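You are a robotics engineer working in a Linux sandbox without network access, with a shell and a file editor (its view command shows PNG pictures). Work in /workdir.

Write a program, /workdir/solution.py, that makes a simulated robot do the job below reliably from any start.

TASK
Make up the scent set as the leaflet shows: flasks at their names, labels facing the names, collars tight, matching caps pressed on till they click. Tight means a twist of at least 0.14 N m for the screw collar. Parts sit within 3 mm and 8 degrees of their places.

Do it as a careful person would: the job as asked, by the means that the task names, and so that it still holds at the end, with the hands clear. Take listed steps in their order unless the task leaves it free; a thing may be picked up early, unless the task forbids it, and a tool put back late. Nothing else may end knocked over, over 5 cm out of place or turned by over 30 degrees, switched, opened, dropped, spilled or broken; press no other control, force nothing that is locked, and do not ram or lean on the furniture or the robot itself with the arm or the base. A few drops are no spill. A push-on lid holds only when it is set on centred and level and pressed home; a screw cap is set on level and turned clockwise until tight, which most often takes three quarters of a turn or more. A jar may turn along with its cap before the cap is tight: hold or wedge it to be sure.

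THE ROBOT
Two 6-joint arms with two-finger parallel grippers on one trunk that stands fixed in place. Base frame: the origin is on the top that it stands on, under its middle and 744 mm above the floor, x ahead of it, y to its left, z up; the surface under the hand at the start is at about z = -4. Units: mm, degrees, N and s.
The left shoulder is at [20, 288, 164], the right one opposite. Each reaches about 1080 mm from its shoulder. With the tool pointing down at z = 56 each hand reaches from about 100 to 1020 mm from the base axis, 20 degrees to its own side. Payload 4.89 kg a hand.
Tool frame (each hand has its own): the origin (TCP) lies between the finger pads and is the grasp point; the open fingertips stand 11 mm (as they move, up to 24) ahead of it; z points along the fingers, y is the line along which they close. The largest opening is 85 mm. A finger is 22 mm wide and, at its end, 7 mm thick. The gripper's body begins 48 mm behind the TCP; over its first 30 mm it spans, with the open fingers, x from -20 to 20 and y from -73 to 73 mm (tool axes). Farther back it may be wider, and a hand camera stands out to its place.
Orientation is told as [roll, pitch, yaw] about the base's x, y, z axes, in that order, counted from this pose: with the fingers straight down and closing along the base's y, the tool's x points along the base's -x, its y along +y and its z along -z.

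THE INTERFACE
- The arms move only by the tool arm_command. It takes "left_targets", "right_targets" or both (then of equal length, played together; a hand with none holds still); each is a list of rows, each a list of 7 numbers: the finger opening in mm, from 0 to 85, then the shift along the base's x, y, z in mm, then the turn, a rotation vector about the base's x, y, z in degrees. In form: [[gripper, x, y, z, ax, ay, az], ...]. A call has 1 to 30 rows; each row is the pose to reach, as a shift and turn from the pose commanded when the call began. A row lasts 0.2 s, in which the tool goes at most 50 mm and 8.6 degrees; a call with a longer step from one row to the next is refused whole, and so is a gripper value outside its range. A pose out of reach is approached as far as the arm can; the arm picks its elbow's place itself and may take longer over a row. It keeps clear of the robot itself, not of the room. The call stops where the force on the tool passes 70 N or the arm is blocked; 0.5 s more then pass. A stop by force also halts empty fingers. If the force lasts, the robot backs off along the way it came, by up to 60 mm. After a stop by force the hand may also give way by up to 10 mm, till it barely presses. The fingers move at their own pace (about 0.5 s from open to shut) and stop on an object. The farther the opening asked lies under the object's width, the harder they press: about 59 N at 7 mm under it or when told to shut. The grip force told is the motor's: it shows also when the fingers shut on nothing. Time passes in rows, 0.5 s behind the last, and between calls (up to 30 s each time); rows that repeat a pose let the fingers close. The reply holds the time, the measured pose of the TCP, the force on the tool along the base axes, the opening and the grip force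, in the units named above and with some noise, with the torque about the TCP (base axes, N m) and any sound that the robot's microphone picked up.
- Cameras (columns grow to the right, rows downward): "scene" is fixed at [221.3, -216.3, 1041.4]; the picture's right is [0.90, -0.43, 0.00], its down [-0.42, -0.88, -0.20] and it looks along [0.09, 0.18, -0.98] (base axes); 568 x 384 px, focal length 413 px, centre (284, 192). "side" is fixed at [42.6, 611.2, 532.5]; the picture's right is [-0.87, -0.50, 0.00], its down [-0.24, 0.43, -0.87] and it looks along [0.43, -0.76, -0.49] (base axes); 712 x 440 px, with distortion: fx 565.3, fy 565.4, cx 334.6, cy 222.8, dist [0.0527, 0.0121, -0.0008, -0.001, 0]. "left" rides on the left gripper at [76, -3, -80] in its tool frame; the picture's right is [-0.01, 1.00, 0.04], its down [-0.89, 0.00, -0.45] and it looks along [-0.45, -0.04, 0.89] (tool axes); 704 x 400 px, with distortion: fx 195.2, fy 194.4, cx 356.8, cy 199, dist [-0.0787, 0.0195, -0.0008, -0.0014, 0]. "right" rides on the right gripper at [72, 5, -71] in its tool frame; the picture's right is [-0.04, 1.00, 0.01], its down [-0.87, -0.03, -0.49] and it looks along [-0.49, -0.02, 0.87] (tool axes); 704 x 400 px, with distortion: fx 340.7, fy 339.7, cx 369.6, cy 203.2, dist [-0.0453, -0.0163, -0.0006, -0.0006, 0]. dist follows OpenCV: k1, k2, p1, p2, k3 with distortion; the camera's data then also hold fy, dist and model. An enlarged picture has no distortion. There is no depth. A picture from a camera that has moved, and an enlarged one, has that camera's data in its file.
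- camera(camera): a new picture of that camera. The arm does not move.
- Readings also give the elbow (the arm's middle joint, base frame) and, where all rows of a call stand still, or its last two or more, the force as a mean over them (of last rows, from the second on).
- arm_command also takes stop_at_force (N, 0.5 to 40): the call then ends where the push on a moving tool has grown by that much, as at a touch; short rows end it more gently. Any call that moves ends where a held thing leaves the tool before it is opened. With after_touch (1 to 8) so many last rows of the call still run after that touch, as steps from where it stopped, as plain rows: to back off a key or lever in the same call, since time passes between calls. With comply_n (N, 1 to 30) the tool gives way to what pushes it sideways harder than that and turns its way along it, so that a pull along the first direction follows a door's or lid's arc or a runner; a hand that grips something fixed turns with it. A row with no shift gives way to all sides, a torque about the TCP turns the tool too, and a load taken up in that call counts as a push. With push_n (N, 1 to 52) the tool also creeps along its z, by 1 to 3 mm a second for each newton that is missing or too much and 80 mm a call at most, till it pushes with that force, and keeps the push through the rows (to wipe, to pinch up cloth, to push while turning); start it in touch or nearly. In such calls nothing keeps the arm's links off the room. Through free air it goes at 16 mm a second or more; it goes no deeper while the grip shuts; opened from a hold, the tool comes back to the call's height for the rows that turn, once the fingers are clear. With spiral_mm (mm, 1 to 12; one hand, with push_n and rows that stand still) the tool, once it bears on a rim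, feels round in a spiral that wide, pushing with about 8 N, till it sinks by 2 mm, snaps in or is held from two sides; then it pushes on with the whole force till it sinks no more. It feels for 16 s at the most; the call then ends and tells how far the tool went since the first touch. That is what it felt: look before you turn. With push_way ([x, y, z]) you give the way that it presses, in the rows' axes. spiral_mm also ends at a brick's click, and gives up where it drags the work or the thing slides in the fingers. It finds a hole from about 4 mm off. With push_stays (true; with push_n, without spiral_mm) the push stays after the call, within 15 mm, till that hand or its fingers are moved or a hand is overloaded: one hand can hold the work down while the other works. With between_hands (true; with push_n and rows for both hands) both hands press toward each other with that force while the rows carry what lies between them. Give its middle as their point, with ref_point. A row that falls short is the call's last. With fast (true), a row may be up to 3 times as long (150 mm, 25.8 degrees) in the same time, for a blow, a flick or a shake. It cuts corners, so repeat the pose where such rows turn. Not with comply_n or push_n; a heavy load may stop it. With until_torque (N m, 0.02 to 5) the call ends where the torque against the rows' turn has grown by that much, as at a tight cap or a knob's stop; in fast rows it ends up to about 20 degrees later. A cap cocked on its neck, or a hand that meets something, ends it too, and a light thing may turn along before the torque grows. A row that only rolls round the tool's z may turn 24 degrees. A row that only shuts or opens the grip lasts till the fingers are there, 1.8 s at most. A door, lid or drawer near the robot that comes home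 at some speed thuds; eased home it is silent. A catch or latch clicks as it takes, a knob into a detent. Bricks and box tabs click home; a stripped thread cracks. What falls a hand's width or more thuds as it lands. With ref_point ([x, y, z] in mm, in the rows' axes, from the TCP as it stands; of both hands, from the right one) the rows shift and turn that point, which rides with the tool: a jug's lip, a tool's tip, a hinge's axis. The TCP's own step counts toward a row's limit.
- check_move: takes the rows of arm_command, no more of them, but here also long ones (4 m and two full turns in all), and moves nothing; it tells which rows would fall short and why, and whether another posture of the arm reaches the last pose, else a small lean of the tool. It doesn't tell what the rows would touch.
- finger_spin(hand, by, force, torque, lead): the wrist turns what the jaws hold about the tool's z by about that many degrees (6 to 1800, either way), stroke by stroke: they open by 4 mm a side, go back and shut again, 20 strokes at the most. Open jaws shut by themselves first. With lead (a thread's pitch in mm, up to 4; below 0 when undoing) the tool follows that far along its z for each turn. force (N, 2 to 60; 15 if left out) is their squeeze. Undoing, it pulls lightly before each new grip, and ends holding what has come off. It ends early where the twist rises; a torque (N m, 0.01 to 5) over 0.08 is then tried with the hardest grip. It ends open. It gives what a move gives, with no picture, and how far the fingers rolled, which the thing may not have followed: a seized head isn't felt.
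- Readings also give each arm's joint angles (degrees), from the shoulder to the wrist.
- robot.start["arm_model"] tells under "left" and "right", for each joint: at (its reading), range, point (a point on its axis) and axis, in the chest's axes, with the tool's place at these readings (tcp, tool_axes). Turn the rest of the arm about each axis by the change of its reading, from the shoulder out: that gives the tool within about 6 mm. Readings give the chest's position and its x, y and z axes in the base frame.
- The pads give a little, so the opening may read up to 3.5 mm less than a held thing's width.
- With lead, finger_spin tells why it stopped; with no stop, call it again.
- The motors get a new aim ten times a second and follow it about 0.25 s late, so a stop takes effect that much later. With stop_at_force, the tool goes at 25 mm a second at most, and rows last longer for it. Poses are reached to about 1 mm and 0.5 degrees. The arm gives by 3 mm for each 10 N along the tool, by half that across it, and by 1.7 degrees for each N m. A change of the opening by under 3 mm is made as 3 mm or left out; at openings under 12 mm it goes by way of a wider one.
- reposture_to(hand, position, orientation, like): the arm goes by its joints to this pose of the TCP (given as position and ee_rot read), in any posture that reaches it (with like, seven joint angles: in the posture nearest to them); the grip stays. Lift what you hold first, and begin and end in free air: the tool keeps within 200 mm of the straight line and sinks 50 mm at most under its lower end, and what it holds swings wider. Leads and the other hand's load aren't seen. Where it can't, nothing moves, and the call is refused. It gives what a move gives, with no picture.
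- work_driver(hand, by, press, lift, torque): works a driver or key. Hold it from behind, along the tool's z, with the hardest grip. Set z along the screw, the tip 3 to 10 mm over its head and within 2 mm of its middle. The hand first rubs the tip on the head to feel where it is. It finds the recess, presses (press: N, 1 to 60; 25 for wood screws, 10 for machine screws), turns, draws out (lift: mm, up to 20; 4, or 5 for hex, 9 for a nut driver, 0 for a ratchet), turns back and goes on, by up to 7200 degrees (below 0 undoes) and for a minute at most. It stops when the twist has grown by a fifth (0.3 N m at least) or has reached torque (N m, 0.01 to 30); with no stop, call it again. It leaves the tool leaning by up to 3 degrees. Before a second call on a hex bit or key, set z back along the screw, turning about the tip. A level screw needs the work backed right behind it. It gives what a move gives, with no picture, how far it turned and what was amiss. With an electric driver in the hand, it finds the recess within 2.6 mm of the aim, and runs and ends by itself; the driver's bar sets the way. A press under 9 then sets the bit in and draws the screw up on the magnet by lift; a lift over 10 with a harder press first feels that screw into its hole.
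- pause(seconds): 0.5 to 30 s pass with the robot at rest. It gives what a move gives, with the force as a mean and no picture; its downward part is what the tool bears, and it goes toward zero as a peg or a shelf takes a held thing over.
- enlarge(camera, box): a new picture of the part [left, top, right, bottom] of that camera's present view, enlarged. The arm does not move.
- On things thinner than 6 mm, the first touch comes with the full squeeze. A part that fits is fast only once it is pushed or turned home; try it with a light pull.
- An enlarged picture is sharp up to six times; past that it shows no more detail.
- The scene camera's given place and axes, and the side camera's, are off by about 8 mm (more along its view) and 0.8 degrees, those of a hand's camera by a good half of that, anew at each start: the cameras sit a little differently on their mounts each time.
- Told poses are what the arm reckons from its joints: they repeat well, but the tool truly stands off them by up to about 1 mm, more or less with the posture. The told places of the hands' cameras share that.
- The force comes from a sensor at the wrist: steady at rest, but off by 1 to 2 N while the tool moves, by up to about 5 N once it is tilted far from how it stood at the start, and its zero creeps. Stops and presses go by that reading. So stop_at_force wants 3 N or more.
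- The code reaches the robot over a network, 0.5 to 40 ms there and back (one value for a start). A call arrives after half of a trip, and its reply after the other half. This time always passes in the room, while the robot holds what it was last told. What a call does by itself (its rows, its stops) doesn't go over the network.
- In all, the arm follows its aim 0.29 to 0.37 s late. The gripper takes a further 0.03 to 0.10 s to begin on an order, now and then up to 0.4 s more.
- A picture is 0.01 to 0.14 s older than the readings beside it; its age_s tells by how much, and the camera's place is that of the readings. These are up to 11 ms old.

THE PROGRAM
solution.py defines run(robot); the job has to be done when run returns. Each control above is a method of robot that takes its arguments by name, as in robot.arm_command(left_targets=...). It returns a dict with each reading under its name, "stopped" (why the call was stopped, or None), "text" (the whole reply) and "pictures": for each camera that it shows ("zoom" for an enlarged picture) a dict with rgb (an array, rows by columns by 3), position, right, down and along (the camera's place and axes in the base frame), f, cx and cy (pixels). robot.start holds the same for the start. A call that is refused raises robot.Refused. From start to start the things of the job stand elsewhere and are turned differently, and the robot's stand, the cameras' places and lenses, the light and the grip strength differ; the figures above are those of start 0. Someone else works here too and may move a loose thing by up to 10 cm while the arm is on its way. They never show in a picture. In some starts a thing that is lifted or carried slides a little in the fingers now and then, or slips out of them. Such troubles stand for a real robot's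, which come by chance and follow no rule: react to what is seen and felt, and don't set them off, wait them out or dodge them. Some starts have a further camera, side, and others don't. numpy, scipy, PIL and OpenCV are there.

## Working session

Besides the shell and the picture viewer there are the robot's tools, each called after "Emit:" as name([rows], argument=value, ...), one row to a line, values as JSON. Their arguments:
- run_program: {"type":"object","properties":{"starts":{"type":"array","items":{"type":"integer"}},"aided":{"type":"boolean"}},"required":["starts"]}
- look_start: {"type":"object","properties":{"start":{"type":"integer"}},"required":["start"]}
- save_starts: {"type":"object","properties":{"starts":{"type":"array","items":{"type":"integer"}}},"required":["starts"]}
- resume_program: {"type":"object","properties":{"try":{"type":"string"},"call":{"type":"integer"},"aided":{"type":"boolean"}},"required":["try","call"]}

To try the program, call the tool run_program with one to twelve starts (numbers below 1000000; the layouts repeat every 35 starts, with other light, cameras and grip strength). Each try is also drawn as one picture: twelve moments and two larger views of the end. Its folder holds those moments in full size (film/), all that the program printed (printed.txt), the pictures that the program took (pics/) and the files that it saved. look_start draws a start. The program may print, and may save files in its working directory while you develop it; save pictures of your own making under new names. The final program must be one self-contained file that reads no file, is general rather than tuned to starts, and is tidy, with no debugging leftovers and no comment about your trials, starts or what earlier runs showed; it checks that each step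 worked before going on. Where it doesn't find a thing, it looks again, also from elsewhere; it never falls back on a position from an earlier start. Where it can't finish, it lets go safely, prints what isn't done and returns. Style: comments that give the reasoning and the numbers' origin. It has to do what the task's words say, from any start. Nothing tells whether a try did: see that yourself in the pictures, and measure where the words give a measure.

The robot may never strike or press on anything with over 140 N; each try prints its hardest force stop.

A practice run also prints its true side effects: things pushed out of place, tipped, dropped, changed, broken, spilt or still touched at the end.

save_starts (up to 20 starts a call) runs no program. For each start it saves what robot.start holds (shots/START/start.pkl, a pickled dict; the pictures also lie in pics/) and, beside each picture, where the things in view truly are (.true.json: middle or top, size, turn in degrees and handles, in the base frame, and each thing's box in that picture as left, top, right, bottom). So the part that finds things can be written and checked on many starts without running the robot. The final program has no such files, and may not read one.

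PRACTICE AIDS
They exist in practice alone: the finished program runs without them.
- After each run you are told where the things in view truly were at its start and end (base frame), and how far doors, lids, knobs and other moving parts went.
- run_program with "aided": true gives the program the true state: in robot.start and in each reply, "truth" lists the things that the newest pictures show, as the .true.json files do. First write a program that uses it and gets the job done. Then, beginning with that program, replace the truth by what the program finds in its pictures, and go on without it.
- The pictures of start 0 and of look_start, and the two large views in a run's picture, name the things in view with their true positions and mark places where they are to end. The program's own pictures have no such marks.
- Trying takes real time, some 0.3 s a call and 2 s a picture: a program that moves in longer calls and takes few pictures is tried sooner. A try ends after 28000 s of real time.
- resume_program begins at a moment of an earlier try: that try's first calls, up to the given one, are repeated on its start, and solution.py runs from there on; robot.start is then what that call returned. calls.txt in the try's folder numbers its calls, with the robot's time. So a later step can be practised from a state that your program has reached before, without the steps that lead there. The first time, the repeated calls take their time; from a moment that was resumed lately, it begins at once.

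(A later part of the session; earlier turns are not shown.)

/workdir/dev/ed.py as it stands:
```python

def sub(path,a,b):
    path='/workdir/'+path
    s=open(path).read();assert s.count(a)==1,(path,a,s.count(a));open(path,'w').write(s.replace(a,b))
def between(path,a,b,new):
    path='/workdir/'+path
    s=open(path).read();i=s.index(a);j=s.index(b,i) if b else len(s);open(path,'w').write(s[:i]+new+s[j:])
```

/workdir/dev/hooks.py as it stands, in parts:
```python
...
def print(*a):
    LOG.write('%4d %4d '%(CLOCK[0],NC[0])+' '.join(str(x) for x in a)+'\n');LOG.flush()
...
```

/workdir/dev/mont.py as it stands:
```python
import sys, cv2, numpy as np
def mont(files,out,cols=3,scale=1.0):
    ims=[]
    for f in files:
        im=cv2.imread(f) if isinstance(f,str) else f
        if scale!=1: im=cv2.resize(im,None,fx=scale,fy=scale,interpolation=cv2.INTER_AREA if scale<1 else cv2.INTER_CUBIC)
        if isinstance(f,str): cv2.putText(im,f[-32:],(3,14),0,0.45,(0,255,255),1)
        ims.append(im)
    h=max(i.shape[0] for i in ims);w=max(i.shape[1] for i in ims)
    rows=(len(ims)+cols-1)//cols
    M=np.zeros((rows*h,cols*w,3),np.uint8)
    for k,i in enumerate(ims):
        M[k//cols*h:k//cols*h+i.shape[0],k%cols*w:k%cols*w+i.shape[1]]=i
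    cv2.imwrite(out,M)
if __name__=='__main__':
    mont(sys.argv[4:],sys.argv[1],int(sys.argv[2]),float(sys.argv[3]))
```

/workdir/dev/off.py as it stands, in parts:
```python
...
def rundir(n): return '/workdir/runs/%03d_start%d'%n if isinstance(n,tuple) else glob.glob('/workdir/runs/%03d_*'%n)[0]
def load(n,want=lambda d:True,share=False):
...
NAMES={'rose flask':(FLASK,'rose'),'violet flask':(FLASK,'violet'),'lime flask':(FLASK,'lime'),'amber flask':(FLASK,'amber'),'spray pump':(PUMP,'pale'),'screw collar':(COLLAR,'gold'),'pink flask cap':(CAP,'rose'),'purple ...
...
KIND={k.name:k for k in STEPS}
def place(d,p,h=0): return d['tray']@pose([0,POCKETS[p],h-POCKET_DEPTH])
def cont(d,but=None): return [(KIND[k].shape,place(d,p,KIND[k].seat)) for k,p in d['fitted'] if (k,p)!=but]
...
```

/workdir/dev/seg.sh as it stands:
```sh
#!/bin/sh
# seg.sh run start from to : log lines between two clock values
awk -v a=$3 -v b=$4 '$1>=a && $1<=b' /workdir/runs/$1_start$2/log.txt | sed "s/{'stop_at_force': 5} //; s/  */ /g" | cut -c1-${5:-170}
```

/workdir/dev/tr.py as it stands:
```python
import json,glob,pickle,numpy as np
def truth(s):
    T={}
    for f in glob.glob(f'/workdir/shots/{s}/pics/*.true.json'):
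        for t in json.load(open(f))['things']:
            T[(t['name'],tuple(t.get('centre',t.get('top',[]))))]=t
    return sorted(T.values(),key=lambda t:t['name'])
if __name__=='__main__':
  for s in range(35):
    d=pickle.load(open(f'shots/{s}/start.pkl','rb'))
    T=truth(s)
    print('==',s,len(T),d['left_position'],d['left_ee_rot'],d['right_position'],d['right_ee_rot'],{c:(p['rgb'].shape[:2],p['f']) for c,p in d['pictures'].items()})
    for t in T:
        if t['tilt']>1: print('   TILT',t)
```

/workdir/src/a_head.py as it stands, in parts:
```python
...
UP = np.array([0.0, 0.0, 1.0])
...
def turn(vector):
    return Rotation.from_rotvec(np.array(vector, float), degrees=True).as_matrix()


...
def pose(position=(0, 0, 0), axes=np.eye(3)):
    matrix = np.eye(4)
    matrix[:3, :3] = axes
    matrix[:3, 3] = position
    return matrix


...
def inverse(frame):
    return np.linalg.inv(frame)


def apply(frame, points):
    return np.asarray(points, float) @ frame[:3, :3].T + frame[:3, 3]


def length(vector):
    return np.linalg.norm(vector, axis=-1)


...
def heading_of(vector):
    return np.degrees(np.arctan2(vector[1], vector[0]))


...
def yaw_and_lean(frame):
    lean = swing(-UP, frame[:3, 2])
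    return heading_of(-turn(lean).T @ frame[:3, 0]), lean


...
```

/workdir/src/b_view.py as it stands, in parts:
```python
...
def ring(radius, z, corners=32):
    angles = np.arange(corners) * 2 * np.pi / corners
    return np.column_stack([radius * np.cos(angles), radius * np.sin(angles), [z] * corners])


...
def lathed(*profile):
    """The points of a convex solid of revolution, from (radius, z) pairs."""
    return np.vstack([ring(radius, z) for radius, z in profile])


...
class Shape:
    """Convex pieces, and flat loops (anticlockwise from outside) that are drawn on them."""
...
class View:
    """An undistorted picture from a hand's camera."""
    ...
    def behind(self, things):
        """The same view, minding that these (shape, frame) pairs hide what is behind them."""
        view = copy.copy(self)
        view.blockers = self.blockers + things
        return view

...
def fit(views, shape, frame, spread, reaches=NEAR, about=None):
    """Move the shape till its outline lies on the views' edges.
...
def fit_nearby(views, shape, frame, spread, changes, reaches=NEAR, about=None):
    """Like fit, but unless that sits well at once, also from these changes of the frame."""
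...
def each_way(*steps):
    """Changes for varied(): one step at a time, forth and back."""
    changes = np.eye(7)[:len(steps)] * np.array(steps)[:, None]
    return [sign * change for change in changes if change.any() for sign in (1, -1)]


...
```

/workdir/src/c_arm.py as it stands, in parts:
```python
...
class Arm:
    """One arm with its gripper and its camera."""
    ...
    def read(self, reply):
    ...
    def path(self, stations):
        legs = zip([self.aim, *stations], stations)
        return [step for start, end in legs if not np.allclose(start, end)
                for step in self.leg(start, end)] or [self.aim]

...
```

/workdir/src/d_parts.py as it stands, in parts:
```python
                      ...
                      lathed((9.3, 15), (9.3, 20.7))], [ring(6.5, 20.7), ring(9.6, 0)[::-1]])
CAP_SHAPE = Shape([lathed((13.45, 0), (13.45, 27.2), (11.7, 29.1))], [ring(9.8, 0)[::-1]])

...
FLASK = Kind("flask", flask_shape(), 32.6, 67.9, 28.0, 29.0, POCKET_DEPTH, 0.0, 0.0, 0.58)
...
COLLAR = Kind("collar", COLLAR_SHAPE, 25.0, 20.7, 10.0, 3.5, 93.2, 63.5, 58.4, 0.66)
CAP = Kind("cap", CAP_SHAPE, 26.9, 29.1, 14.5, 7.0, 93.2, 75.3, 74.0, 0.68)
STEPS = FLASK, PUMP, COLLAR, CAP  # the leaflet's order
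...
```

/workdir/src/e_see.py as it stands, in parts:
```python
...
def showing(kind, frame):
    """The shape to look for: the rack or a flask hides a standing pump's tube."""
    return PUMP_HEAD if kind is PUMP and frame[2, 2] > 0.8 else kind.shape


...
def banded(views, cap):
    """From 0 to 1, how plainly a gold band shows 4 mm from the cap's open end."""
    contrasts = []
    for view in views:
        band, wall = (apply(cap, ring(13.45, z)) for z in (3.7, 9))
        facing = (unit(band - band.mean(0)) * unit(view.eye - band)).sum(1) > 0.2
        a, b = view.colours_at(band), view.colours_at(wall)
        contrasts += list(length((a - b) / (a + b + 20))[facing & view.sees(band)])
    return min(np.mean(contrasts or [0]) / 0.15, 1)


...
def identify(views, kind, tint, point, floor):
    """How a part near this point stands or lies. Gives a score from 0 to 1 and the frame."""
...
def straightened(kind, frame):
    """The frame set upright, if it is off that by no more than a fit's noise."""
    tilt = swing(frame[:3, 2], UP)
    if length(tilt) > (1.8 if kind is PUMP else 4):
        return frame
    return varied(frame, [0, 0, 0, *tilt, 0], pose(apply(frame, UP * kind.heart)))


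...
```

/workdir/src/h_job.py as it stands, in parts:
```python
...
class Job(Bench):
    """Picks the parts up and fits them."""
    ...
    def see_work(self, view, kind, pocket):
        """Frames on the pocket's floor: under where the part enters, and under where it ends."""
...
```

```bash
cd /workdir && grep -h "'by'" runs/016_*/log.txt | sed "s/{'hand.*lead': 2.0}//; s/  */ /g" | cut -c1-230 | head -50
```

```text
 529 360 > [298.1, -37.0, 101.9] F [-0.2, -0.1, -0.6] w 36.7 {'stopped': 'the twist at the wrist rose to the torque asked for', 'fingers rolled': 970.0, 'strokes': 8}
 681 444 > [296.4, -102.8, 101.7] F [-0.2, 0.2, -0.1] w 37.6 {'stopped': 'the twist at the wrist rose to the torque asked for', 'fingers rolled': 970.0, 'strokes': 8}
 793 476 > [294.9, -169.1, 102.6] F [0.4, 0.1, -0.8] w 38.0 {'stopped': 'the twist at the wrist rose to the torque asked for', 'fingers rolled': 970.0, 'strokes': 8}
 938 555 > [292.5, -235.3, 102.1] F [0.7, 0.2, 0.1] w 37.6 {'stopped': 'the twist at the wrist rose to the torque asked for', 'fingers rolled': 970.0, 'strokes': 8}
 915 746 > [294.1, 103.2, 99.1] F [0.1, 0.0, 0.3] w 35.2 {'fingers rolled': 1050.0, 'strokes': 7}
 937 747 > [294.2, 103.4, 98.9] F [0.0, -0.2, -0.1] w 35.2 {'stopped': 'the twist at the wrist rose to the torque asked for', 'fingers rolled': 28.0, 'strokes': 2}
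1042 779 > [291.7, 38.3, 98.0] F [0.7, 0.3, -0.1] w 35.5 {'fingers rolled': 1050.0, 'strokes': 7}
1064 780 > [292.1, 38.6, 98.0] F [0.1, -0.5, 0.1] w 35.2 {'stopped': 'the twist at the wrist rose to the torque asked for', 'fingers rolled': 28.0, 'strokes': 2}
1172 812 > [291.1, -25.9, 98.6] F [-0.3, 0.0, -0.1] w 36.0 {'fingers rolled': 1050.0, 'strokes': 7}
1194 813 > [291.5, -26.3, 98.6] F [0.4, 0.1, -0.3] w 36.8 {'stopped': 'the twist at the wrist rose to the torque asked for', 'fingers rolled': 38.0, 'strokes': 2}
1303 845 > [290.3, -90.2, 97.7] F [0.3, 0.0, -0.1] w 36.0 {'fingers rolled': 1050.0, 'strokes': 7}
1325 846 > [290.6, -90.3, 97.7] F [0.4, -0.4, -0.5] w 36.5 {'stopped': 'the twist at the wrist rose to the torque asked for', 'fingers rolled': 43.0, 'strokes': 2}
 514 350 > [305.6, -1.9, 100.2] F [0.6, -0.1, -0.2] w 36.1 {'stopped': 'the twist at the wrist rose to the torque asked for', 'fingers rolled': 897.0, 'strokes': 8}
 629 388 > [307.8, -64.7, 100.8] F [0.2, 0.5, -0.3] w 36.1 {'stopped': 'the twist at the wrist rose to the torque asked for', 'fingers rolled': 903.0, 'strokes': 8}
 735 420 > [310.1, -127.5, 100.6] F [-0.1, -0.1, -0.4] w 35.0 {'stopped': 'the twist at the wrist rose to the torque asked for', 'fingers rolled': 896.0, 'strokes': 8}
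 843 452 > [312.4, -189.4, 101.0] F [0.3, 0.4, -0.2] w 35.7 {'stopped': 'the twist at the wrist rose to the torque asked for', 'fingers rolled': 916.0, 'strokes': 8}
 525 397 > [277.7, -105.0, 98.7] F [-0.2, 0.0, -0.6] w 36.8 {'stopped': 'the twist at the wrist rose to the torque asked for', 'fingers rolled': 972.0, 'strokes': 8}
 684 484 > [285.3, -171.0, 97.7] F [0.0, 0.0, -0.7] w 37.6 {'stopped': 'the twist at the wrist rose to the torque asked for', 'fingers rolled': 977.0, 'strokes': 8}
 799 522 > [292.5, -236.9, 97.2] F [-0.3, -0.7, -0.7] w 38.0 {'stopped': 'the twist at the wrist rose to the torque asked for', 'fingers rolled': 978.0, 'strokes': 8}
 905 554 > [300.3, -303.2, 96.5] F [0.2, 0.4, -0.7] w 35.6 {'stopped': 'the twist at the wrist rose to the torque asked for', 'fingers rolled': 972.0, 'strokes': 8}
 769 823 > [285.5, 161.3, 101.9] F [0.2, -0.5, 0.2] w 35.3 {'stops so far': '1, the hardest at 82 N', 'fingers rolled': 1050.0, 'strokes': 7}
 789 824 > [285.4, 161.5, 101.8] F [0.3, -0.6, 0.5] w 35.3 {'stopped': 'the twist at the wrist rose to the torque asked for', 'stops so far': '1, the hardest at 82 N', 'fingers rolled': 9.0, 'strokes': 2}
 895 856 > [283.3, 97.4, 101.4] F [-0.7, -0.4, 0.1] w 36.0 {'stops so far': '1, the hardest at 82 N', 'fingers rolled': 1050.0, 'strokes': 7}
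 915 857 > [283.2, 97.4, 101.3] F [-0.2, 0.0, -0.1] w 36.0 {'stopped': 'the twist at the wrist rose to the torque asked for', 'stops so far': '1, the hardest at 82 N', 'fingers rolled': 9.0, 'strokes': 2}
1020 889 > [280.2, 33.1, 100.6] F [-0.3, 0.0, 0.5] w 36.0 {'stops so far': '1, the hardest at 82 N', 'fingers rolled': 1050.0, 'strokes': 7}
1041 890 > [279.7, 32.9, 100.6] F [-0.7, -0.4, -0.3] w 36.0 {'stopped': 'the twist at the wrist rose to the torque asked for', 'stops so far': '1, the hardest at 82 N', 'fingers rolled': 19.0, 'strokes': 2}
1166 987 > [289.4, 19.2, 97.4] F [0.1, -0.1, 0.1] w 37.4 {'fingers rolled': 1050.0, 'strokes': 7}
1200 988 > [289.3, 18.4, 95.7] F [0.2, -0.3, 0.0] w 37.4 {'stopped': 'the twist at the wrist rose to the torque asked for', 'fingers rolled': 251.0, 'strokes': 4}
1886 1566 > [301.0, -109.5, 97.8] F [-0.1, -0.2, 0.0] w 35.6 {'fingers rolled': 1050.0, 'strokes': 7}
1921 1567 > [300.7, -109.7, 96.5] F [0.0, 0.5, 0.4] w 35.6 {'stopped': 'the twist at the wrist rose to the torque asked for', 'fingers rolled': 246.0, 'strokes': 4}
 958 739 > [269.6, 213.3, 96.9] F [0.9, -0.1, 0.1] w 35.7 {'fingers rolled': 1050.0, 'strokes': 7}
 991 740 > [269.7, 214.1, 95.8] F [0.7, -0.2, -0.1] w 36.0 {'stopped': 'the twist at the wrist rose to the torque asked for', 'fingers rolled': 231.0, 'strokes': 4}
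1093 772 > [275.2, 151.2, 96.2] F [0.4, 0.0, 0.3] w 35.7 {'fingers rolled': 1050.0, 'strokes': 7}
1126 773 > [275.3, 151.2, 94.6] F [0.4, -0.1, 0.3] w 35.7 {'stopped': 'the twist at the wrist rose to the torque asked for', 'fingers rolled': 257.0, 'strokes': 4}
1226 805 > [280.8, 88.8, 96.2] F [0.5, -0.1, 0.3] w 34.8 {'fingers rolled': 1050.0, 'strokes': 7}
1259 806 > [281.9, 88.2, 94.5] F [1.1, -0.1, -0.2] w 34.8 {'stopped': 'the twist at the wrist rose to the torque asked for', 'fingers rolled': 231.0, 'strokes': 4}
 519 400 > [302.3, 138.1, 106.7] F [-0.6, -0.7, 0.4] w 37.3 {'stopped': 'the twist at the wrist rose to the torque asked for', 'stops so far': 2, 'fingers rolled': 994.0, 'strokes': 8}
 648 440 > [294.3, 72.6, 106.9] F [0.6, -0.2, 0.2] w 38.3 {'stopped': 'the twist at the wrist rose to the torque asked for', 'stops so far': 2, 'fingers rolled': 999.0, 'strokes': 8}
 763 472 > [287.8, 6.2, 105.5] F [0.1, -0.6, 0.1] w 37.3 {'stopped': 'the twist at the wrist rose to the torque asked for', 'stops so far': 2, 'fingers rolled': 999.0, 'strokes': 8}
 539 382 > [283.6, -116.8, 98.6] F [0.4, 0.5, 0.5] w 35.7 {'fingers rolled': 1050.0, 'strokes': 7}
 560 383 > [283.4, -116.9, 98.8] F [0.5, 0.4, 0.7] w 35.7 {'stopped': 'the twist at the wrist rose to the torque asked for', 'fingers rolled': 82.0, 'strokes': 3}
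 697 459 > [280.5, -181.6, 100.1] F [-0.5, 0.2, -0.1] w 36.4 {'fingers rolled': 1050.0, 'strokes': 7}
 719 460 > [281.5, -182.8, 100.1] F [-0.3, 0.2, 1.1] w 36.4 {'stopped': 'the twist at the wrist rose to the torque asked for', 'fingers rolled': 81.0, 'strokes': 3}
 864 553 > [277.8, -247.0, 100.1] F [0.1, 0.1, -0.9] w 35.7 {'fingers rolled': 1050.0, 'strokes': 7}
 887 554 > [278.1, -246.7, 99.8] F [0.2, 0.4, -1.2] w 35.7 {'stopped': 'the twist at the wrist rose to the torque asked for', 'fingers rolled': 82.0, 'strokes': 3}
 992 588 > [274.9, -310.8, 100.4] F [-0.4, 0.2, -0.5] w 37.1 {'fingers rolled': 1050.0, 'strokes': 7}
1016 589 > [275.6, -311.3, 99.6] F [0.3, -0.1, -0.2] w 36.4 {'stopped': 'the twist at the wrist rose to the torque asked for', 'fingers rolled': 87.0, 'strokes': 3}
 638 463 > [257.3, 74.5, 106.1] F [-0.1, 0.7, 0.0] w 37.5 {'fingers rolled': 1050.0, 'strokes': 7}
 662 464 > [257.3, 74.8, 106.2] F [0.1, 0.5, 0.1] w 37.3 {'stopped': 'the twist at the wrist rose to the torque asked for', 'fingers rolled': 67.0, 'strokes': 3}
 809 550 > [234.0, 11.0, 105.7] F [0.4, 0.0, 0.3] w 37.5 {'fingers rolled': 1050.0, 'strokes': 7}
```

```bash
cd /workdir && dev/seg.sh 016 6 465 960 190 | grep -v identify
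```

```text
 466 386 pick v136 0.91 d[ 1.3 -0.7 0.4] s-0.3
 466 386 pick w 11.9 held [-18.2 -1.0 86.8]
 471 388 see_in_hand v137 0.84 d[-13.4 0.1 -6.8] r[ -0.1 -11.4 0.0]
 471 388 flask v137 0.85 d[ 0.2 -0.1 0.0] r[0.0 0.0 0.1]
 473 390 see_in_hand v138 0.86 d[ 0.7 0.3 -1.9] r[-0.1 -0.1 -0.1]
 473 390 flask v138 0.75 d[ 0.8 -0.4 0.0] r[0.0 0.0 0.4]
 477 392 > [250.7, -133.2, 160.2] F [-1.1, -0.1, 1.3] w 11.9 {'stopped': 'touch'}
 477 393 see_in_hand v139 0.90 d[0.9 0.2 2.3] r[-0.0 1.5 -0.0]
 477 393 is_down False gap 46.7
 477 395 see_in_hand v140 0.86 d[11.5 -0.1 9.1] r[ 0.1 11.5 0.1]
 479 397 see_in_hand v141 0.89 d[-1.6 0.4 -0.6] r[-0.1 -1.3 -0.0]
 479 397 tray v141 0.95 d[ 0.7 -1.4 0.0]
 489 400 is_down True gap -2.0
 494 405 see_fitted v142 0.91 d[-1.0 -0.4 0.7]
 494 405 inspect [ 0.1 -0.4 0.6]
 494 405 ===== pump 3 True real 574
 500 409 match_tray 143 [252.0 -24.3 33.1] h-4.3 t0.0 0.72
 516 437 plan [ 358.7 -323.8 34.4] y-49 l0 cost 0.0 -> [259.6 76.1 170.7] y56 l0 True
 528 442 pick v155 0.88 d[ 0.3 0.1 -0.0] s0.6
 528 442 pick w 25.7 held [ 0.0 -0.2 26.7]
 532 444 see_in_hand v156 0.92 d[0.1 0.1 0.3] r[0.0 0.3 0.0]
 532 444 pump v156 0.85 d[ 1.3 -1.1 0.0]
 539 447 > [260.4, 75.9, 113.4] F [-0.1, 1.2, 1.3] w 24.8 {'stopped': 'touch'}
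 539 448 see_in_hand v157 0.89 d[ 0.1 -0.0 -0.1] r[0.0 0.4 0.0]
 539 448 is_down False gap 4.9
 540 450 see_in_hand v158 0.96 d[-0.1 -0.1 -0.2] r[-0.0 -0.6 0.0]
 540 450 tray v158 0.97 d[-0.1 -1.7 0.0] r[ 0.0 0.0 -0.3]
 540 450 pump v158 0.90 d[1.3 0.5 0.0]
 546 453 > [260.6, 75.9, 113.5] F [-0.2, 0.5, 1.4] w 24.8 {'stopped': 'touch'}
 546 454 see_in_hand v159 0.87 d[ 0.2 -0.0 0.5] r[-0.0 0.6 0.0]
 546 454 is_down False gap 4.8
 564 455 > {'push_n': 8, 'spiral_mm': 2.5} [257.3, 74.3, 109.3] F [1.6, 2.0, 6.9] w 24.8 {'the right tool went since the first touch': [-3.5, -1.7, -4.0]}
 564 455 is_down True gap 0.6
 569 460 tray v160 0.98 d[-1.1 -0.7 0.0] r[0.0 0.0 0.4]
 569 460 see_fitted v160 0.81 d[0.0 0.0 2.9]
 569 460 inspect [ 0.1 -0.3 5.4]
 638 463 > {'hand': 'right', 'by': 1400, 'force': 20, 'torque': 0.2, 'lead': 2.0} [257.3, 74.5, 106.1] F [-0.1, 0.7, 0.0] w 37.5 {'fingers rolled': 1050.0, 'strokes': 7}
 662 464 > {'hand': 'right', 'by': 1400, 'force': 20, 'torque': 0.2, 'lead': 2.0} [257.3, 74.8, 106.2] F [0.1, 0.5, 0.1] w 37.3 {'stopped': 'the twist at the wrist rose to the torque asked f
 665 468 tray v161 0.22 d[-3.9 -0.5 0.0] r[ 0.0 0.0 -0.3]
 666 471 tray v162 0.26 d[-4.3 -0.5 0.0] r[ 0.0 0.0 -0.4]
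 669 474 match_tray 163 [221.8 -20.4 33.1] h-20.7 t0.0 0.67
 671 477 flask v164 0.78 d[-0.5 0.0 0.0] r[0.0 0.0 0.5]
 671 477 see_fitted v164 0.80 d[ 0.0 0.0 -1.9]
 671 477 inspect [-0.5 -0.2 0.7]
 671 477 ===== collar 0 True real 842
 678 512 plan [ 197.3 -307.3 35.9] y-156 l15 cost 0.0 -> [ 280.4 -226.6 36.5] y-16 l15 False
 692 517 pick v170 0.95 d[ 0.3 0.3 -0.1] s1.2
 692 517 pick w 24.8 held [ 4.8 0.2 28.0]
 704 520 > [280.3, -226.6, 35.8] F [0.1, -0.8, 1.3] w 24.8 {'stopped': 'touch'}
 712 532 plan [ 282.9 -227.5 34.4] y39 l0 cost 0.0 -> [233.4 11.8 170.7] y54 l0 True
 724 537 pick v176 0.99 d[ 0.4 -0.2 0.0] s0.6
 724 537 pick w 25.7 held [ 0.3 -0.2 26.9]
 726 539 see_in_hand v177 0.95 d[-0.0 -0.3 -0.1]
 726 539 pump v177 0.87 d[-0.0 -1.3 0.0]
 733 542 > [233.0, 11.9, 109.7] F [0.3, 0.0, 0.9] w 25.7 {'stopped': 'touch'}
 733 542 is_down True gap 1.3
 738 547 see_fitted v178 0.82 d[0.0 0.0 3.8]
 738 547 inspect [-0.7 0.4 6.3]
 809 550 > {'hand': 'right', 'by': 1400, 'force': 20, 'torque': 0.2, 'lead': 2.0} [234.0, 11.0, 105.7] F [0.4, 0.0, 0.3] w 37.5 {'fingers rolled': 1050.0, 'strokes': 7}
 832 551 > {'hand': 'right', 'by': 1400, 'force': 20, 'torque': 0.2, 'lead': 2.0} [234.0, 11.5, 105.4] F [0.1, 0.2, 0.5] w 37.5 {'stopped': 'the twist at the wrist rose to the torque asked f
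 835 555 tray v179 0.25 d[-2.5 0.7 0.0] r[ 0.0 0.0 -0.2]
 836 558 tray v180 0.27 d[-0.4 5.2 0.0] r[ 0.0 0.0 -1.7]
 839 561 match_tray 181 [216.2 -17.5 33.1] h-32.0 t0.0 0.75
 841 564 flask v182 0.77 d[ 0.5 -0.1 0.0] r[0.0 0.0 1.9]
 841 564 see_fitted v182 0.85 d[ 0.0 0.0 -3.2]
 841 564 inspect [ 0.4 0.2 -0.6]
 841 564 ===== collar 1 True real 1081
 848 574 plan [ 209.7 -210.6 34.6] y13 l0 cost 0.0 -> [197.9 -45.7 170.7] y43 l0 True
 861 579 pick v188 0.98 d[ 0.4 -0.0 -0.0] s0.3
 861 579 pick w 24.3 held [ 0.6 -0.1 26.9]
 863 581 see_in_hand v189 0.96 d[-0.0 0.3 -1.7]
 870 584 > [198.8, -44.8, 112.4] F [0.2, 0.4, 0.8] w 24.3 {'stopped': 'touch'}
 870 585 see_in_hand v190 0.90 d[ 0.1 -0.2 0.5] r[-0.0 0.5 0.0]
 870 585 is_down False gap 5.2
 871 587 see_in_hand v191 0.97 d[-0.1 -0.4 -0.5] r[-0.0 -0.5 0.0]
 877 590 > [198.4, -44.3, 112.3] F [0.1, -0.1, 0.6] w 24.3 {'stopped': 'touch'}
 877 591 see_in_hand v192 0.88 d[0.1 0.1 0.3] r[-0.0 0.4 -0.0]
 877 591 is_down False gap 5.3
 894 592 > {'push_n': 8, 'spiral_mm': 2.5} [198.3, -44.6, 108.5] F [1.1, -5.3, 8.6] w 24.3 {'the right tool went since the first touch': [-0.3, -0.4, -3.9]}
 894 592 is_down True gap 1.6
 900 597 tray v193 0.99 d[ 1.1 -0.6 0.0]
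 900 597 flask v193 0.84 d[-0.2 0.2 0.0] r[0.0 0.0 0.8]
 900 597 see_fitted v193 0.83 d[0.0 0.0 3.6]
 900 597 inspect [-0.2 0.1 6.1]
```

```bash
cd /workdir && ls runs/016_start6 | grep -v pkl | head; sed -n 460,466p runs/016_start6/calls.txt | cut -c1-400; tail -c 1500 runs/016_start6/printed.txt
```

```text
calls.txt
film
film.png
log.txt
pics
printed.txt
solution.py
460 569.2 s enlarge
461 572.0 s arm_command
462 574.7 s arm_command
463 638.6 s finger_spin
464 662.1 s finger_spin
465 663.9 s arm_command
466 663.9 s check_move
```

```bash
cd /workdir && dev/seg.sh 016 27 530 700 170 | grep -v identify | head -48; echo; dev/seg.sh 016 0 325 365 170; for s in 0 1 2 5 6 7 10 17 22 27 28; do echo -n "$s: "; awk '/===== flask 3/{p=1} /===== pump 3/{p=0} p&&/is_down/{printf "%s ",$NF}' runs/016_start$s/log.txt | cut -c1-100; echo; done
```

```text
 531 455 flask v130 0.80 d[0.7 0.3 0.0] r[ 0.0 0.0 -0.4]
 531 455 see_fitted v130 0.92 d[-0.3 -0.4 0.8]
 531 455 inspect [ 0.4 -0.1 0.8]
 531 455 ===== pump 2 True real 612
 537 465 plan [408.4 275.7 88.0] y35 l0 cost 5.0 -> [286.4 25.7 188.3] y-40 l0 True
 548 470 pick v136 0.84 d[-1.2 -0.0 -0.0] s-1.4
 548 470 pick w 11.1 held [-1.0 -0.2 82.1]
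 551 472 see_in_hand v137 0.86 d[ 3.3 0.5 -3.8] r[-0.1 -0.6 -0.0]
 551 472 flask v137 0.82 d[ 0.9 -0.2 0.0] r[ 0.0 0.0 -0.3]
 560 475 > [289.0, 23.8, 104.8] F [-0.7, 0.5, 2.1] w 11.1 {'stopped': 'touch'}
 560 476 see_in_hand v138 0.89 d[5.0 0.1 0.3] r[ 0.0 4.6 -0.0]
 560 476 is_down False gap 3.6
 561 478 see_in_hand v139 0.86 d[-3.8 -0.5 0.1] r[ 0.2 -3.4 0.0]
 561 478 flask v139 0.81 d[ 0.6 -0.5 0.0] r[0.0 0.0 0.5]
 571 481 > [288.9, 23.5, 105.5] F [-0.8, 0.7, 1.3] w 11.1 {'stopped': 'touch'}
 571 482 see_in_hand v140 0.88 d[ 3.6 -0.0 -0.1] r[-0.0 3.2 0.0]
 571 482 is_down False gap 4.2
 572 484 see_in_hand v141 0.87 d[-5.6 0.0 -0.1] r[-0.1 -5.0 -0.0]
 581 487 > [289.4, 23.8, 104.9] F [-0.8, 0.4, 1.1] w 11.1 {'stopped': 'touch'}
 581 488 see_in_hand v142 0.90 d[5.6 0.1 0.3] r[ 0.0 5.1 -0.0]
 581 488 is_down False gap 3.6
 582 490 see_in_hand v143 0.84 d[-5.7 0.0 -0.1] r[-0.0 -5.1 0.0]
 592 493 > [289.0, 23.7, 104.6] F [-1.1, 1.4, 1.9] w 11.1 {'stopped': 'touch'}
 592 494 see_in_hand v144 0.92 d[5.2 0.0 0.3] r[ 0.0 4.7 -0.0]
 592 494 is_down False gap 3.2
 593 496 see_in_hand v145 0.86 d[-5.3 0.2 -0.9] r[-0.1 -4.8 0.0]
 593 496 flask v145 0.81 d[ 0.6 -0.4 0.0] r[0.0 0.0 0.5]
 602 499 > [289.3, 23.4, 105.0] F [-0.8, 0.5, 1.6] w 11.1 {'stopped': 'touch'}
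 602 500 see_in_hand v146 0.94 d[5.1 0.0 1.1] r[ 0.0 4.6 -0.0]
 602 500 is_down False gap 3.3
 604 501 amber pump: the pump does not go in
 608 503 > [410.1, 275.9, 141.3] F [0.1, 0.5, 2.2] w 11.1 {'stopped': 'touch'}
 627 518 match_tray 151 [278.3 119.6 26.6] h5.3 t0.0 0.68
 643 546 plan [312.6 253.1 28.7] y-102 l44 cost 15.8 -> [265.2 29.6 185.5] y-10 l54 True
 649 548 pump v162 0.80 d[0.5 0.3 0.0] r[-0.0 -0.0 -0.1]
 652 549 > [313.2, 253.2, 66.9] F [-1.0, 0.1, 0.1] w 25.2 {'stopped': 'touch'}
 652 549 amber pump: the hand met something on its way down to the pump
 664 561 plan [312.7 253.2 29.2] y-102 l44 cost 23.6 -> [265.2 29.6 185.7] y-10 l53 True
 670 563 pump v167 0.78 d[-0.3 0.1 0.0]
 673 564 > [312.9, 252.5, 68.2] F [-0.7, -0.1, -0.1] w 25.2 {'stopped': 'touch'}
 673 564 amber pump: the hand met something on its way down to the pump
 683 576 plan [312.4 253.2 29.1] y-102 l44 cost 23.6 -> [265.2 29.6 185.4] y-10 l54 True
 689 578 pump v172 0.78 d[0.2 0.0 0.0] r[-0.0 -0.0 -0.2]
 692 579 > [313.0, 253.3, 67.4] F [-1.2, 0.2, -0.1] w 25.2 {'stopped': 'touch'}
 692 579 amber pump: the hand met something on its way down to the pump

 333 265 pick v87 0.92 d[-1.6 0.5 -0.0] s-1.2
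 333 265 pick w 12.1 held [-1.7 0.1 85.1]
 336 267 see_in_hand v88 0.82 d[ 4.2 0.4 -2.8] r[-0.2 0.2 0.0]
 347 270 > [295.3, -172.0, 112.9] F [-0.4, -0.5, 0.4] w 12.1 {'stopped': 'touch'}
 347 271 see_in_hand v89 0.92 d[ 4.6 -0.0 -0.4] r[ 0.0 3.9 -0.0]
 347 271 is_down False gap 3.3
 348 273 see_in_hand v90 0.79 d[-6.8 -0.2 3.6] r[ 0.1 -2.4 0.0]
 348 273 flask v90 0.84 d[ 0.8 -0.7 0.0] r[ 0.0 0.0 -0.2]
 359 276 > [294.3, -169.5, 112.9] F [0.1, -0.9, 0.5] w 12.1 {'stopped': 'touch'}
 359 276 is_down True gap -0.3
 364 281 flask v91 0.90 d[ 1.2 -0.6 0.0] r[0.0 0.0 1.4]
 364 281 see_fitted v91 0.91 d[-1.2 0.5 0.4]
 364 281 inspect [ 0.1 -0.1 0.4]
 364 281 ===== pump 2 True real 416
0: 0.9 -2.7 3.3 -0.3 0.3 

1: -0.0 -0.2 1.0 0.9 

2: 2.2 2.8 2.8 3.1 3.0 0.2 -3.0 0.6 0.2 0.1 0.0 6.8 7.1 4.7 7.0 7.2 6.8 7.4 6.7 7.2 8.3 7.1 3.7 7.2 7.5

5: 0.4 1.0 0.8 1.0 

6: -0.3 1.5 -1.5 46.7 -2.0 

7: 0.9 -2.2 -3.2 

10: -0.6 1.3 -0.3 0.3 

17: -0.3 1.3 0.5 -0.0 

22: -0.6 0.3 0.9 -0.8 

27: 0.4 -1.2 0.3 3.6 4.2 3.6 3.2 3.3 

28: 0.6 -2.8 3.7 -0.4 0.3 0.7 0.5 5.2 1.7 0.1 0.1 
```

```bash
cd /workdir && cat > dev/c19.py <<'E'
exec(open('/workdir/dev/off.py').read())
# true motion of held parts in the hand
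def kind_of(t): return NAMES[t['name']][0]
def heldtruth(d):
    T=d['truth'];T=T['things'] if isinstance(T,dict) else T
    tool=d['arm']['tool'];c=[t for t in T if t['name'] in NAMES and abs(kind_of(t).width-d['arm']['width'])<4.5]
    if not c:return
    t=min(c,key=lambda t:length(t['centre']-apply(tool,[0,0,25])))
    return (t,apply(inverse(tool),t['centre'])) if length(t['centre']-apply(tool,[0,0,25]))<35 else None
if __name__=='__main__':
  n=0
  for D in sorted(glob.glob('/workdir/runs/01[346]_*')):
    last=None
    for i,f in enumerate(sorted(glob.glob(D+'/v???.pkl'))):
        d=pickle.load(open(f,'rb'))
        if d['tag'] not in('pick','line_up','is_down') or not d['truth']:continue
        h=heldtruth(d)
        if h is None: last=None;continue
        if d['tag']=='pick': last=(h,i);n+=1;continue
        if last and last[1]==i-1 and (length(h[1]-last[0][1])>1.6 or abs(h[0]['tilt'])>1):
            print(os.path.basename(D),i,h[0]['name'],(h[1]-last[0][1]).round(1),'tilt',last[0][0]['tilt'],h[0]['tilt'],'lean %.0f'%length(yaw_and_lean(d['arm']['tool'])[1]))
  print(n)
E
python dev/c19.py
```

```text
013_start27 45 violet flask [ 0.1 -0.5  2.3] tilt 0 0 lean 0
013_start27 53 lime flask [-0.1  0.2  3.3] tilt 0 0 lean 0
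014_start14 117 spray pump [-0.1 -0.1 -0.7] tilt 1 3 lean 3
014_start27 27 rose flask [0.3 0.3 2.1] tilt 0 0 lean 0
014_start5 27 rose flask [-0.2 -2.  -0.2] tilt 0 0 lean 0
014_start5 97 spray pump [0.5 1.5 0.4] tilt 0 0 lean 30
016_start0 209 pink flask cap [ 1.7 -0.6 -0.4] tilt 0 0 lean 0
016_start22 67 amber flask [ 2.7  1.6 -0. ] tilt 0 0 lean 0
016_start22 349 screw collar [-1.7 -0.6 -0. ] tilt 0 0 lean 0
016_start5 29 rose flask [-0.5 -1.3  1. ] tilt 0 0 lean 0
016_start5 39 violet flask [-0.7 -0.9  2. ] tilt 0 0 lean 0
016_start5 170 pink flask cap [-0.3  1.  -3.1] tilt 0 0 lean 0
016_start6 137 spray pump [-0.3 -1.5  0.6] tilt 0 1 lean 15
292
```

```bash
cd /workdir && cat > dev/c20.py <<'E'
exec(open('/workdir/dev/off.py').read())
import re
sets=[]
for r,s in ((14,14),(16,0),(16,1),(16,5),(16,10),(16,17),(16,22)):
  n=0
  for l in open(rundir((r,s))+'/log.txt'):
    m=re.search(r'identify cap (\w+) (\[.*?\]) \[(.*?)\] (\S+) \[(.*?)\] h(\S+) t(\S+)',l)
    if m and float(m[4])>.68 and len(eval(m[2]))==2 and (n<2 or float(m[7])>20):
        ns=eval(m[2]);W=load((r,s),lambda d:d['n'] in ns or d['n']==ns[1]+2 and d['tag']=='pick');n+=1
        sc,f=identify(W[:2],CAP,m[1],np.array(m[3].split(),float),W[0].d['tray']@pose(-UP*25))
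        sets.append((W,f))
print(len(sets),[len(w) for w,f in sets])
def mk(r,rb,z0,z1,zc,rt,top,ri):
    return Shape([lathed((r,0),(r,zc),(rt,top)),lathed((rb,z0),(rb,z1))],[ring(ri,0)[::-1],ring(rt,top),ring(r,zc)])
def ev(x,upd=False):
    S=mk(*x);r=[fit(W,S,f,[2,2,2,2,2,0,0],(1.2,.7,.4)) for W,f in sets]
    if upd: sets[:]=[(W,b[1]) for (W,f),b in zip(sets,r)]
    return np.mean([a[0] for a in r])
x=[13.45,13.65,1.2,4.2,27.2,11.7,29.1,10.4];b=ev(x,True);print(x,b,np.mean([fit(W,CAP.shape,f,[2,2,2,2,2,0,0],(1.2,.7,.4))[0] for W,f in sets]))
for it in range(3):
  for i,st in enumerate([.1,.1,.2,.2,.2,.2,.2,.2]):
    for sg in(1,-1):
        ok=False
        while True:
            y=list(x);y[i]=round(y[i]+sg*st,3);e=ev(y)
            if e>b+.001:x,b,ok=y,e,True
            else:break
        if ok:break
  b=ev(x,True);print(x,b)
print([round(f[2,3]-(W[0].d['tray']@pose(-UP*25))[2,3],1) for W,f in sets])
E
time python dev/c20.py
```

```text
16 [3, 3, 3, 3, 3, 3, 3, 3, 3, 3, 3, 3, 3, 3, 3, 3]
[13.45, 13.65, 1.2, 4.2, 27.2, 11.7, 29.1, 10.4] 0.8046855 0.8610699
[13.45, 13.85, 1.0, 4.0, 27.0, 11.9, 29.3, 10.4] 0.84390676
[13.45, 13.85, 0.8, 4.0, 27.0, 11.9, 29.3, 10.4] 0.84643793
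[13.45, 13.75, 0.8, 3.8, 27.0, 11.9, 29.3, 10.4] 0.8496629
[np.float64(-0.0), np.float64(-0.4), np.float64(1.6), np.float64(12.9), np.float64(-0.3), np.float64(-0.2), np.float64(0.0), np.float64(0.1), np.float64(-0.0), np.float64(-0.4), np.float64(-0.8), np.float64(-0.6), np.float64(-0.4), np.float64(-0.3), np.float64(0.0), np.float64(0.2)]
real	0m46.559s
user	0m46.283s
sys	0m0.423s
```

```bash
cd /workdir && python - <<'E'
exec(open('dev/ed.py').read())
sub('src/d_parts.py','''CAP_SHAPE = Shape([lathed((13.45, 0), (13.45, 27.2), (11.7, 29.1))], [ring(9.8, 0)[::-1]])''',
'''CAP_SHAPE = Shape([lathed((13.45, 0), (13.45, 27), (11.9, 29.2)), lathed((13.7, 0.9), (13.7, 3.9))],
                  [ring(10.4, 0)[::-1], ring(13.45, 27), ring(11.9, 29.2)])''')
sub('src/d_parts.py','26.9, 29.1, 14.5','26.9, 29.2, 14.5')
sub('src/e_see.py','a gold band shows 4 mm from','a gold band shows near')
sub('src/e_see.py','for z in (3.7, 9))','for z in (2.4, 8))')
E
cat > dev/c21.py <<'E'
__name__='x';exec(open('/workdir/dev/c19.py').read())
import re
cases=[]
for D in sorted(glob.glob('/workdir/runs/01[346]_*')):
    key=(int(D.split('/')[-1][:3]),int(D.split('start')[-1]));last=None
    for l in open(D+'/log.txt'):
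        m=re.search(r'identify (\w+) (\w+) (\[.*?\]) \[(.*?)\] (\S+) \[(.*?)\] h(\S+) t(\S+)',l)
        if m and float(m[5])>=KIND[m[1]].sure: last=m
        m=re.search(r'pick v(\d+)',l)
        if m and float(last[8])<(1.8 if last[1]=='pump' else 4):
            n=int(m[1]);W=load(key,lambda d:d['n'] in(n,n+1))
            if len(W)<2 or W[1].tag!='line_up':continue
            k=KIND[last[1]];d=W[1].d;h=heldtruth(d)
            if h is None:continue
            I=load(key,lambda d:d['n'] in eval(last[3]))
            f=pose(np.array(last[6].split(),float),turn(UP*float(last[7]))*length(d['tray'][:3,0]))
            f=straightened(k,fit_nearby(I,showing(k,f),f,[3,3,3,4,4,4*(k is FLASK),0],each_way(3,3,3),about=f@pose(UP*k.heart))[1])
            p=int(np.argmin([length((place(d,p)[:3,3]-h[0]['centre'])[:2]) for p in range(4)]))
            T=d['truth'];T=T['things'] if isinstance(T,dict) else T
            t=[t for t in T if t['name'].endswith('flask') and length((place(d,p)[:3,3]-t['centre'])[:2])<5 and t is not h[0]]
            for w in W: w.d['pic']['rgb']=np.ascontiguousarray(w.raw)
            cases.append((key,n,k.name,f,[w.d for w in W],p,h[0],t[0] if t else None))
pickle.dump(cases,open('dev/cases.pkl','wb'));print(len(cases))
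E
time python dev/c21.py; ls -la dev/cases.pkl
```

```text
251
-rw-r--r-- 1 agent agent 422869129 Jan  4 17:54 dev/cases.pkl
real	0m40.665s
user	0m38.298s
sys	0m2.105s
```

```bash
cd /workdir && cat > dev/c22.py <<'E'
exec(open('/workdir/dev/off.py').read())
cases=pickle.load(open('dev/cases.pkl','rb'))
def mkview(d):
    a=Arm.__new__(Arm);a.table_saturation=.3;a.__dict__.update(d['arm']);a.white=np.float32(a.white);v=View(d['pic'],a);v.d=d;v.n=d['n'];v.raw=d['pic']['rgb'];return v
R={}
for key,n,kn,f,ds,p,th,tf in cases:
    k=KIND[kn];a,b=map(mkview,ds);d=b.d
    s0,seen=fit([a.behind(cont(a.d))],showing(k,f),f,[2,2,0,0,0,0,0])
    held=inverse(a.arm.tool)@seen;geo=inverse(a.arm.tool)@f
    tool=b.arm.tool;pads = pose(apply(tool, [0, 0, 15]), turn(UP * heading_of(tool[:3, 1])))
    s1,f1=fit([b],k.shape,tool@held,[.3,.3,0,0,0,0,0],(1.2,.7,.6),about=pads)
    s2,f2=fit([b],k.shape,tool@held,[.3,.15,4,4,.3,0,0],about=pads)
    s3,f3=fit([b],k.shape,tool@held,[.3,.3,0,.7,.7,0,0],(2,1.2,.7,.6),about=pads)
    j=Job.__new__(Job);j.tray=d['tray'];j.fitted=[(KIND[x],y) for x,y in d['fitted']]
    try: rest=j.see_work(b.behind([(k.shape,f1)]),k,p)[1]
    except Failed as e: print(key,n,e);continue
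    ax=turn(UP*heading_of(-tool[:3,0]))
    row=[s0,s1,s2,s3,*(ax.T@((f1-tool@held)[:3,3]))[:2],*(ax.T@((f2-f1)[:3,3])),*(ax.T@((f3-f1)[:3,3]))[:2],apply(held,UP*(k.tips+5))[1]]
    if tf is not None:
        true=np.array(th['centre'])-tf['centre'];est=apply(f1,UP*k.top/2)-apply(rest,UP*34)
        row+=list(ax.T@(est-true))
    else: row+=[np.nan]*3
    R.setdefault(kn,[]).append(row)
    if s1<.75 or s2>s1+.06 or length((f2-f1)[:3,3])>1.5: print(key,n,kn,np.round(row,2))
print('s0 s1 s2 s3 | f1-held xy | f2-f1 xyz | f3-f1 xy| heldy | relerr xyz')
for kn,r in R.items():
    r=np.array(r);print(kn,len(r));print(' mean',np.nanmean(r,0));print(' sd  ',np.nanstd(r,0))
E
time python dev/c22.py 2>&1 | grep -v Warn
```

```text
  r=np.array(r);print(kn,len(r));print(' mean',np.nanmean(r,0));print(' sd  ',np.nanstd(r,0))
  var = nanvar(a, axis=axis, dtype=dtype, out=out, ddof=ddof,
(13, 2) 50 flask [ 0.97  0.88  0.95  0.94 -0.52  0.03  0.95  0.14 -0.11  0.81  0.16 -0.35   nan   nan   nan]
(13, 27) 44 flask [ 0.91  0.69  0.9   0.64 -0.31  0.03  0.99 -0.07 -1.89  0.15 -0.05 -0.13   nan   nan   nan]
(13, 27) 52 flask [ 0.84  0.51  0.87  0.55  0.1   0.22  0.63 -0.04 -3.67 -0.8  -0.01 -0.53   nan   nan   nan]
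(14, 10) 91 pump [ 1.    0.86  0.91  0.9  -0.24 -0.15 -1.48  0.03 -0.45 -1.46  0.06 -0.12 -0.33  0.4   0.5 ]
(14, 27) 26 flask [ 0.95  0.66  0.95  0.65 -0.83 -0.09  0.71 -0.13 -2.48 -0.02 -0.11 -0.02   nan   nan   nan]
(14, 27) 42 flask [ 0.88  0.73  0.89  0.83 -0.24 -0.25  1.06 -0.25  0.22  1.06 -0.28  0.2    nan   nan   nan]
(14, 27) 50 flask [ 0.92  0.79  0.9   0.87  0.06  0.04  0.7  -0.08  0.46  0.79 -0.09  0.07   nan   nan   nan]
(14, 27) 97 pump [ 0.82  0.74  0.8   0.8   0.33  0.35 -0.24  0.13  0.66 -0.07  0.16 -0.31 -0.17  0.19 -1.15]
(14, 5) 72 pump [ 0.93  0.61  0.69  0.69  0.09 -0.21  2.05 -0.05 -0.09  1.67 -0.09 -0.62 -2.05  0.48  0.07]
(16, 1) 34 flask [ 0.88  0.8   0.89  0.84  0.28 -0.04  0.48  0.1   0.68  0.08  0.14  0.18   nan   nan   nan]
(16, 1) 79 pump [ 0.87  0.86  0.71  0.82 -0.02  0.3  -2.44  0.01 -0.39  0.12  0.05 -0.39  0.14 -0.52 -0.06]
(16, 1) 273 collar [ 0.98  0.9   0.97  0.9   0.51 -0.23 -0.68  0.06  0.89 -0.17  0.02  0.07 -2.17  0.14  0.36]
(16, 10) 44 flask [ 0.82  0.85  0.91  0.91  0.54 -0.18  0.2  -0.26  0.67  0.32 -0.3   0.11   nan   nan   nan]
(16, 10) 52 flask [ 0.92  0.75  0.85  0.89  0.51 -0.03  0.38 -0.03  0.62  0.58 -0.12  0.05   nan   nan   nan]
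(16, 10) 91 pump [ 1.    0.81  0.9   0.88  0.12 -0.38 -1.46 -0.04  0.03 -1.3  -0.07 -0.05 -0.48 -0.03 -0.54]
(16, 2) 52 flask [ 0.94  0.83  0.93  0.89 -0.13  0.43  0.53  0.1   0.28  0.54  0.12 -0.59   nan   nan   nan]
(16, 2) 110 pump [ 0.67  0.56  0.78  0.62 -0.61  0.29  0.03 -0.   -1.34 -0.93  0.05 -0.66  0.43  0.27  0.28]
(16, 2) 170 pump [ 0.89  0.47  0.63  0.57 -0.04 -0.27  1.86  0.01 -0.38  1.24  0.01 -0.05 -1.92 -0.4   0.28]
(16, 22) 97 pump [ 0.95  0.86  0.94  0.93  0.03  0.04  0.61 -0.02 -0.45  0.47 -0.    0.72 -0.55 -0.07  0.9 ]
(16, 22) 105 pump [ 0.94  0.82  0.88  0.85  0.34 -0.04 -2.13  0.2   0.34 -1.8   0.21  0.53  0.99  0.01 -0.32]
(16, 22) 181 the pump is no longer where it was
(16, 22) 188 the pump is no longer where it was
(16, 22) 195 the pump is no longer where it was
(16, 22) 208 the pump is no longer where it was
(16, 22) 215 the pump is no longer where it was
(16, 22) 222 the pump is no longer where it was
(16, 22) 229 the pump is no longer where it was
(16, 22) 236 the pump is no longer where it was
(16, 22) 289 the pump is no longer where it was
(16, 22) 313 the pump is no longer where it was
(16, 22) 320 the pump is no longer where it was
(16, 22) 327 the pump is no longer where it was
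(16, 22) 334 the pump is no longer where it was
(16, 22) 341 the pump is no longer where it was
(16, 22) 348 the pump is no longer where it was
(16, 22) 355 the pump is no longer where it was
(16, 22) 362 the pump is no longer where it was
(16, 27) 71 flask [ 0.91  0.76  0.9   0.9  -0.47 -0.03  1.21  0.02 -0.14  1.12  0.03 -0.09   nan   nan   nan]
(16, 27) 79 flask [ 0.86  0.75  0.88  0.88 -0.51 -0.18  1.63 -0.07  0.09  1.59 -0.07  0.07   nan   nan   nan]
(16, 27) 112 pump [ 0.96  0.81  0.84  0.85  0.42  0.07 -1.45  0.07  0.39 -1.12  0.03 -0.28 -1.28 -0.37 -1.1 ]
(16, 27) 262 the flask is no longer where it was
(16, 27) 276 the flask is no longer where it was
(16, 27) 289 the flask is no longer where it was
(16, 27) 296 the flask is no longer where it was
(16, 27) 303 the flask is no longer where it was
(16, 27) 310 the flask is no longer where it was
(16, 27) 317 the flask is no longer where it was
(16, 27) 324 the flask is no longer where it was
(16, 5) 28 flask [ 0.89  0.72  0.93  0.9  -0.53  0.24  0.6   0.17 -1.15  0.15  0.2  -0.5    nan   nan   nan]
(16, 5) 38 flask [ 0.93  0.61  0.96  0.7  -0.49 -0.33  0.22 -0.15 -2.45 -0.83 -0.58 -0.1    nan   nan   nan]
(16, 5) 46 flask [ 0.98  0.88  0.96  0.86  0.27  0.21 -0.11  0.02  0.49  0.02  0.13 -0.7    nan   nan   nan]
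(16, 5) 69 pump [ 0.96  0.75  0.78  0.78  0.17  0.27  0.67  0.13  0.01  0.45  0.2  -0.67 -0.21 -0.5   0.37]
(16, 5) 85 pump [ 0.99  0.88  0.86  0.83  0.27  0.4  -1.8   0.08  0.19  0.47  0.13 -0.61  0.06 -0.35 -0.62]
(16, 5) 169 cap [ 0.97  0.37  0.96  0.37 -0.08  0.16  0.    0.09  3.    0.46  0.02 -0.06 -0.05 -0.43 -3.12]
(16, 6) 43 flask [ 0.91  0.78  0.87  0.86  0.21 -0.07  0.51  0.13  0.56  0.59  0.19 -0.5    nan   nan   nan]
(16, 6) 66 pump [ 0.93  0.63  0.81  0.83 -0.1   0.56 -3.15  0.26 -0.29  0.67  0.69 -0.62 -0.96 -0.24 -0.65]
(16, 6) 74 pump [ 0.99  0.8   0.77  0.79  0.2   0.26 -1.55  0.23  0.16  0.25  0.34 -0.77 -1.59  0.35  1.25]
(16, 6) 188 collar [ 0.98  0.81  0.95  0.86  1.06  0.25 -1.07  0.01  1.75 -0.14 -0.02 -0.16 -0.09 -0.24 -0.12]
(16, 7) 83 pump [ 0.97  0.66  0.71  0.71  0.56  0.01  0.64  0.22  0.41  0.87  0.34 -0.53 -0.27  0.59  0.56]
(16, 7) 91 pump [ 0.8   0.72  0.69  0.75  0.55  0.17 -0.25 -0.02  0.5   0.09  0.04 -0.4   0.72 -0.55 -0.97]
s0 s1 s2 s3 | f1-held xy | f2-f1 xyz | f3-f1 xy| heldy | relerr xyz
flask 75
 mean [ 0.92  0.88  0.91  0.89 -0.01  0.01  0.18 -0.    0.08  0.14 -0.02 -0.16   nan   nan   nan]
 sd   [0.05 0.08 0.03 0.07 0.33 0.21 0.38 0.12 0.74 0.37 0.18 0.3   nan  nan  nan]
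pump 55
 mean [ 0.91  0.83  0.85  0.84  0.13  0.11 -0.32  0.07  0.08 -0.02  0.09 -0.23 -0.16 -0.16 -0.26]
 sd   [0.08 0.1  0.07 0.08 0.24 0.23 0.93 0.11 0.51 0.6  0.21 0.42 0.67 0.41 0.6 ]
collar 51
 mean [ 0.97  0.94  0.94  0.94  0.01 -0.   -0.15  0.01  0.11 -0.08  0.01 -0.17 -0.72 -0.25  0.1 ]
 sd   [0.02 0.03 0.03 0.03 0.31 0.19 0.3  0.02 0.44 0.05 0.04 0.26 0.84 0.48 0.63]
cap 45
 mean [ 0.98  0.94  0.95  0.94  0.01  0.04 -0.09  0.   -0.11 -0.11  0.01 -0.15 -0.06 -0.02  0.01]
 sd   [0.01 0.09 0.02 0.09 0.27 0.24 0.21 0.03 0.56 0.1  0.06 0.2  0.43 0.42 0.73]
real	0m43.401s
user	0m43.261s
sys	0m0.295s
```

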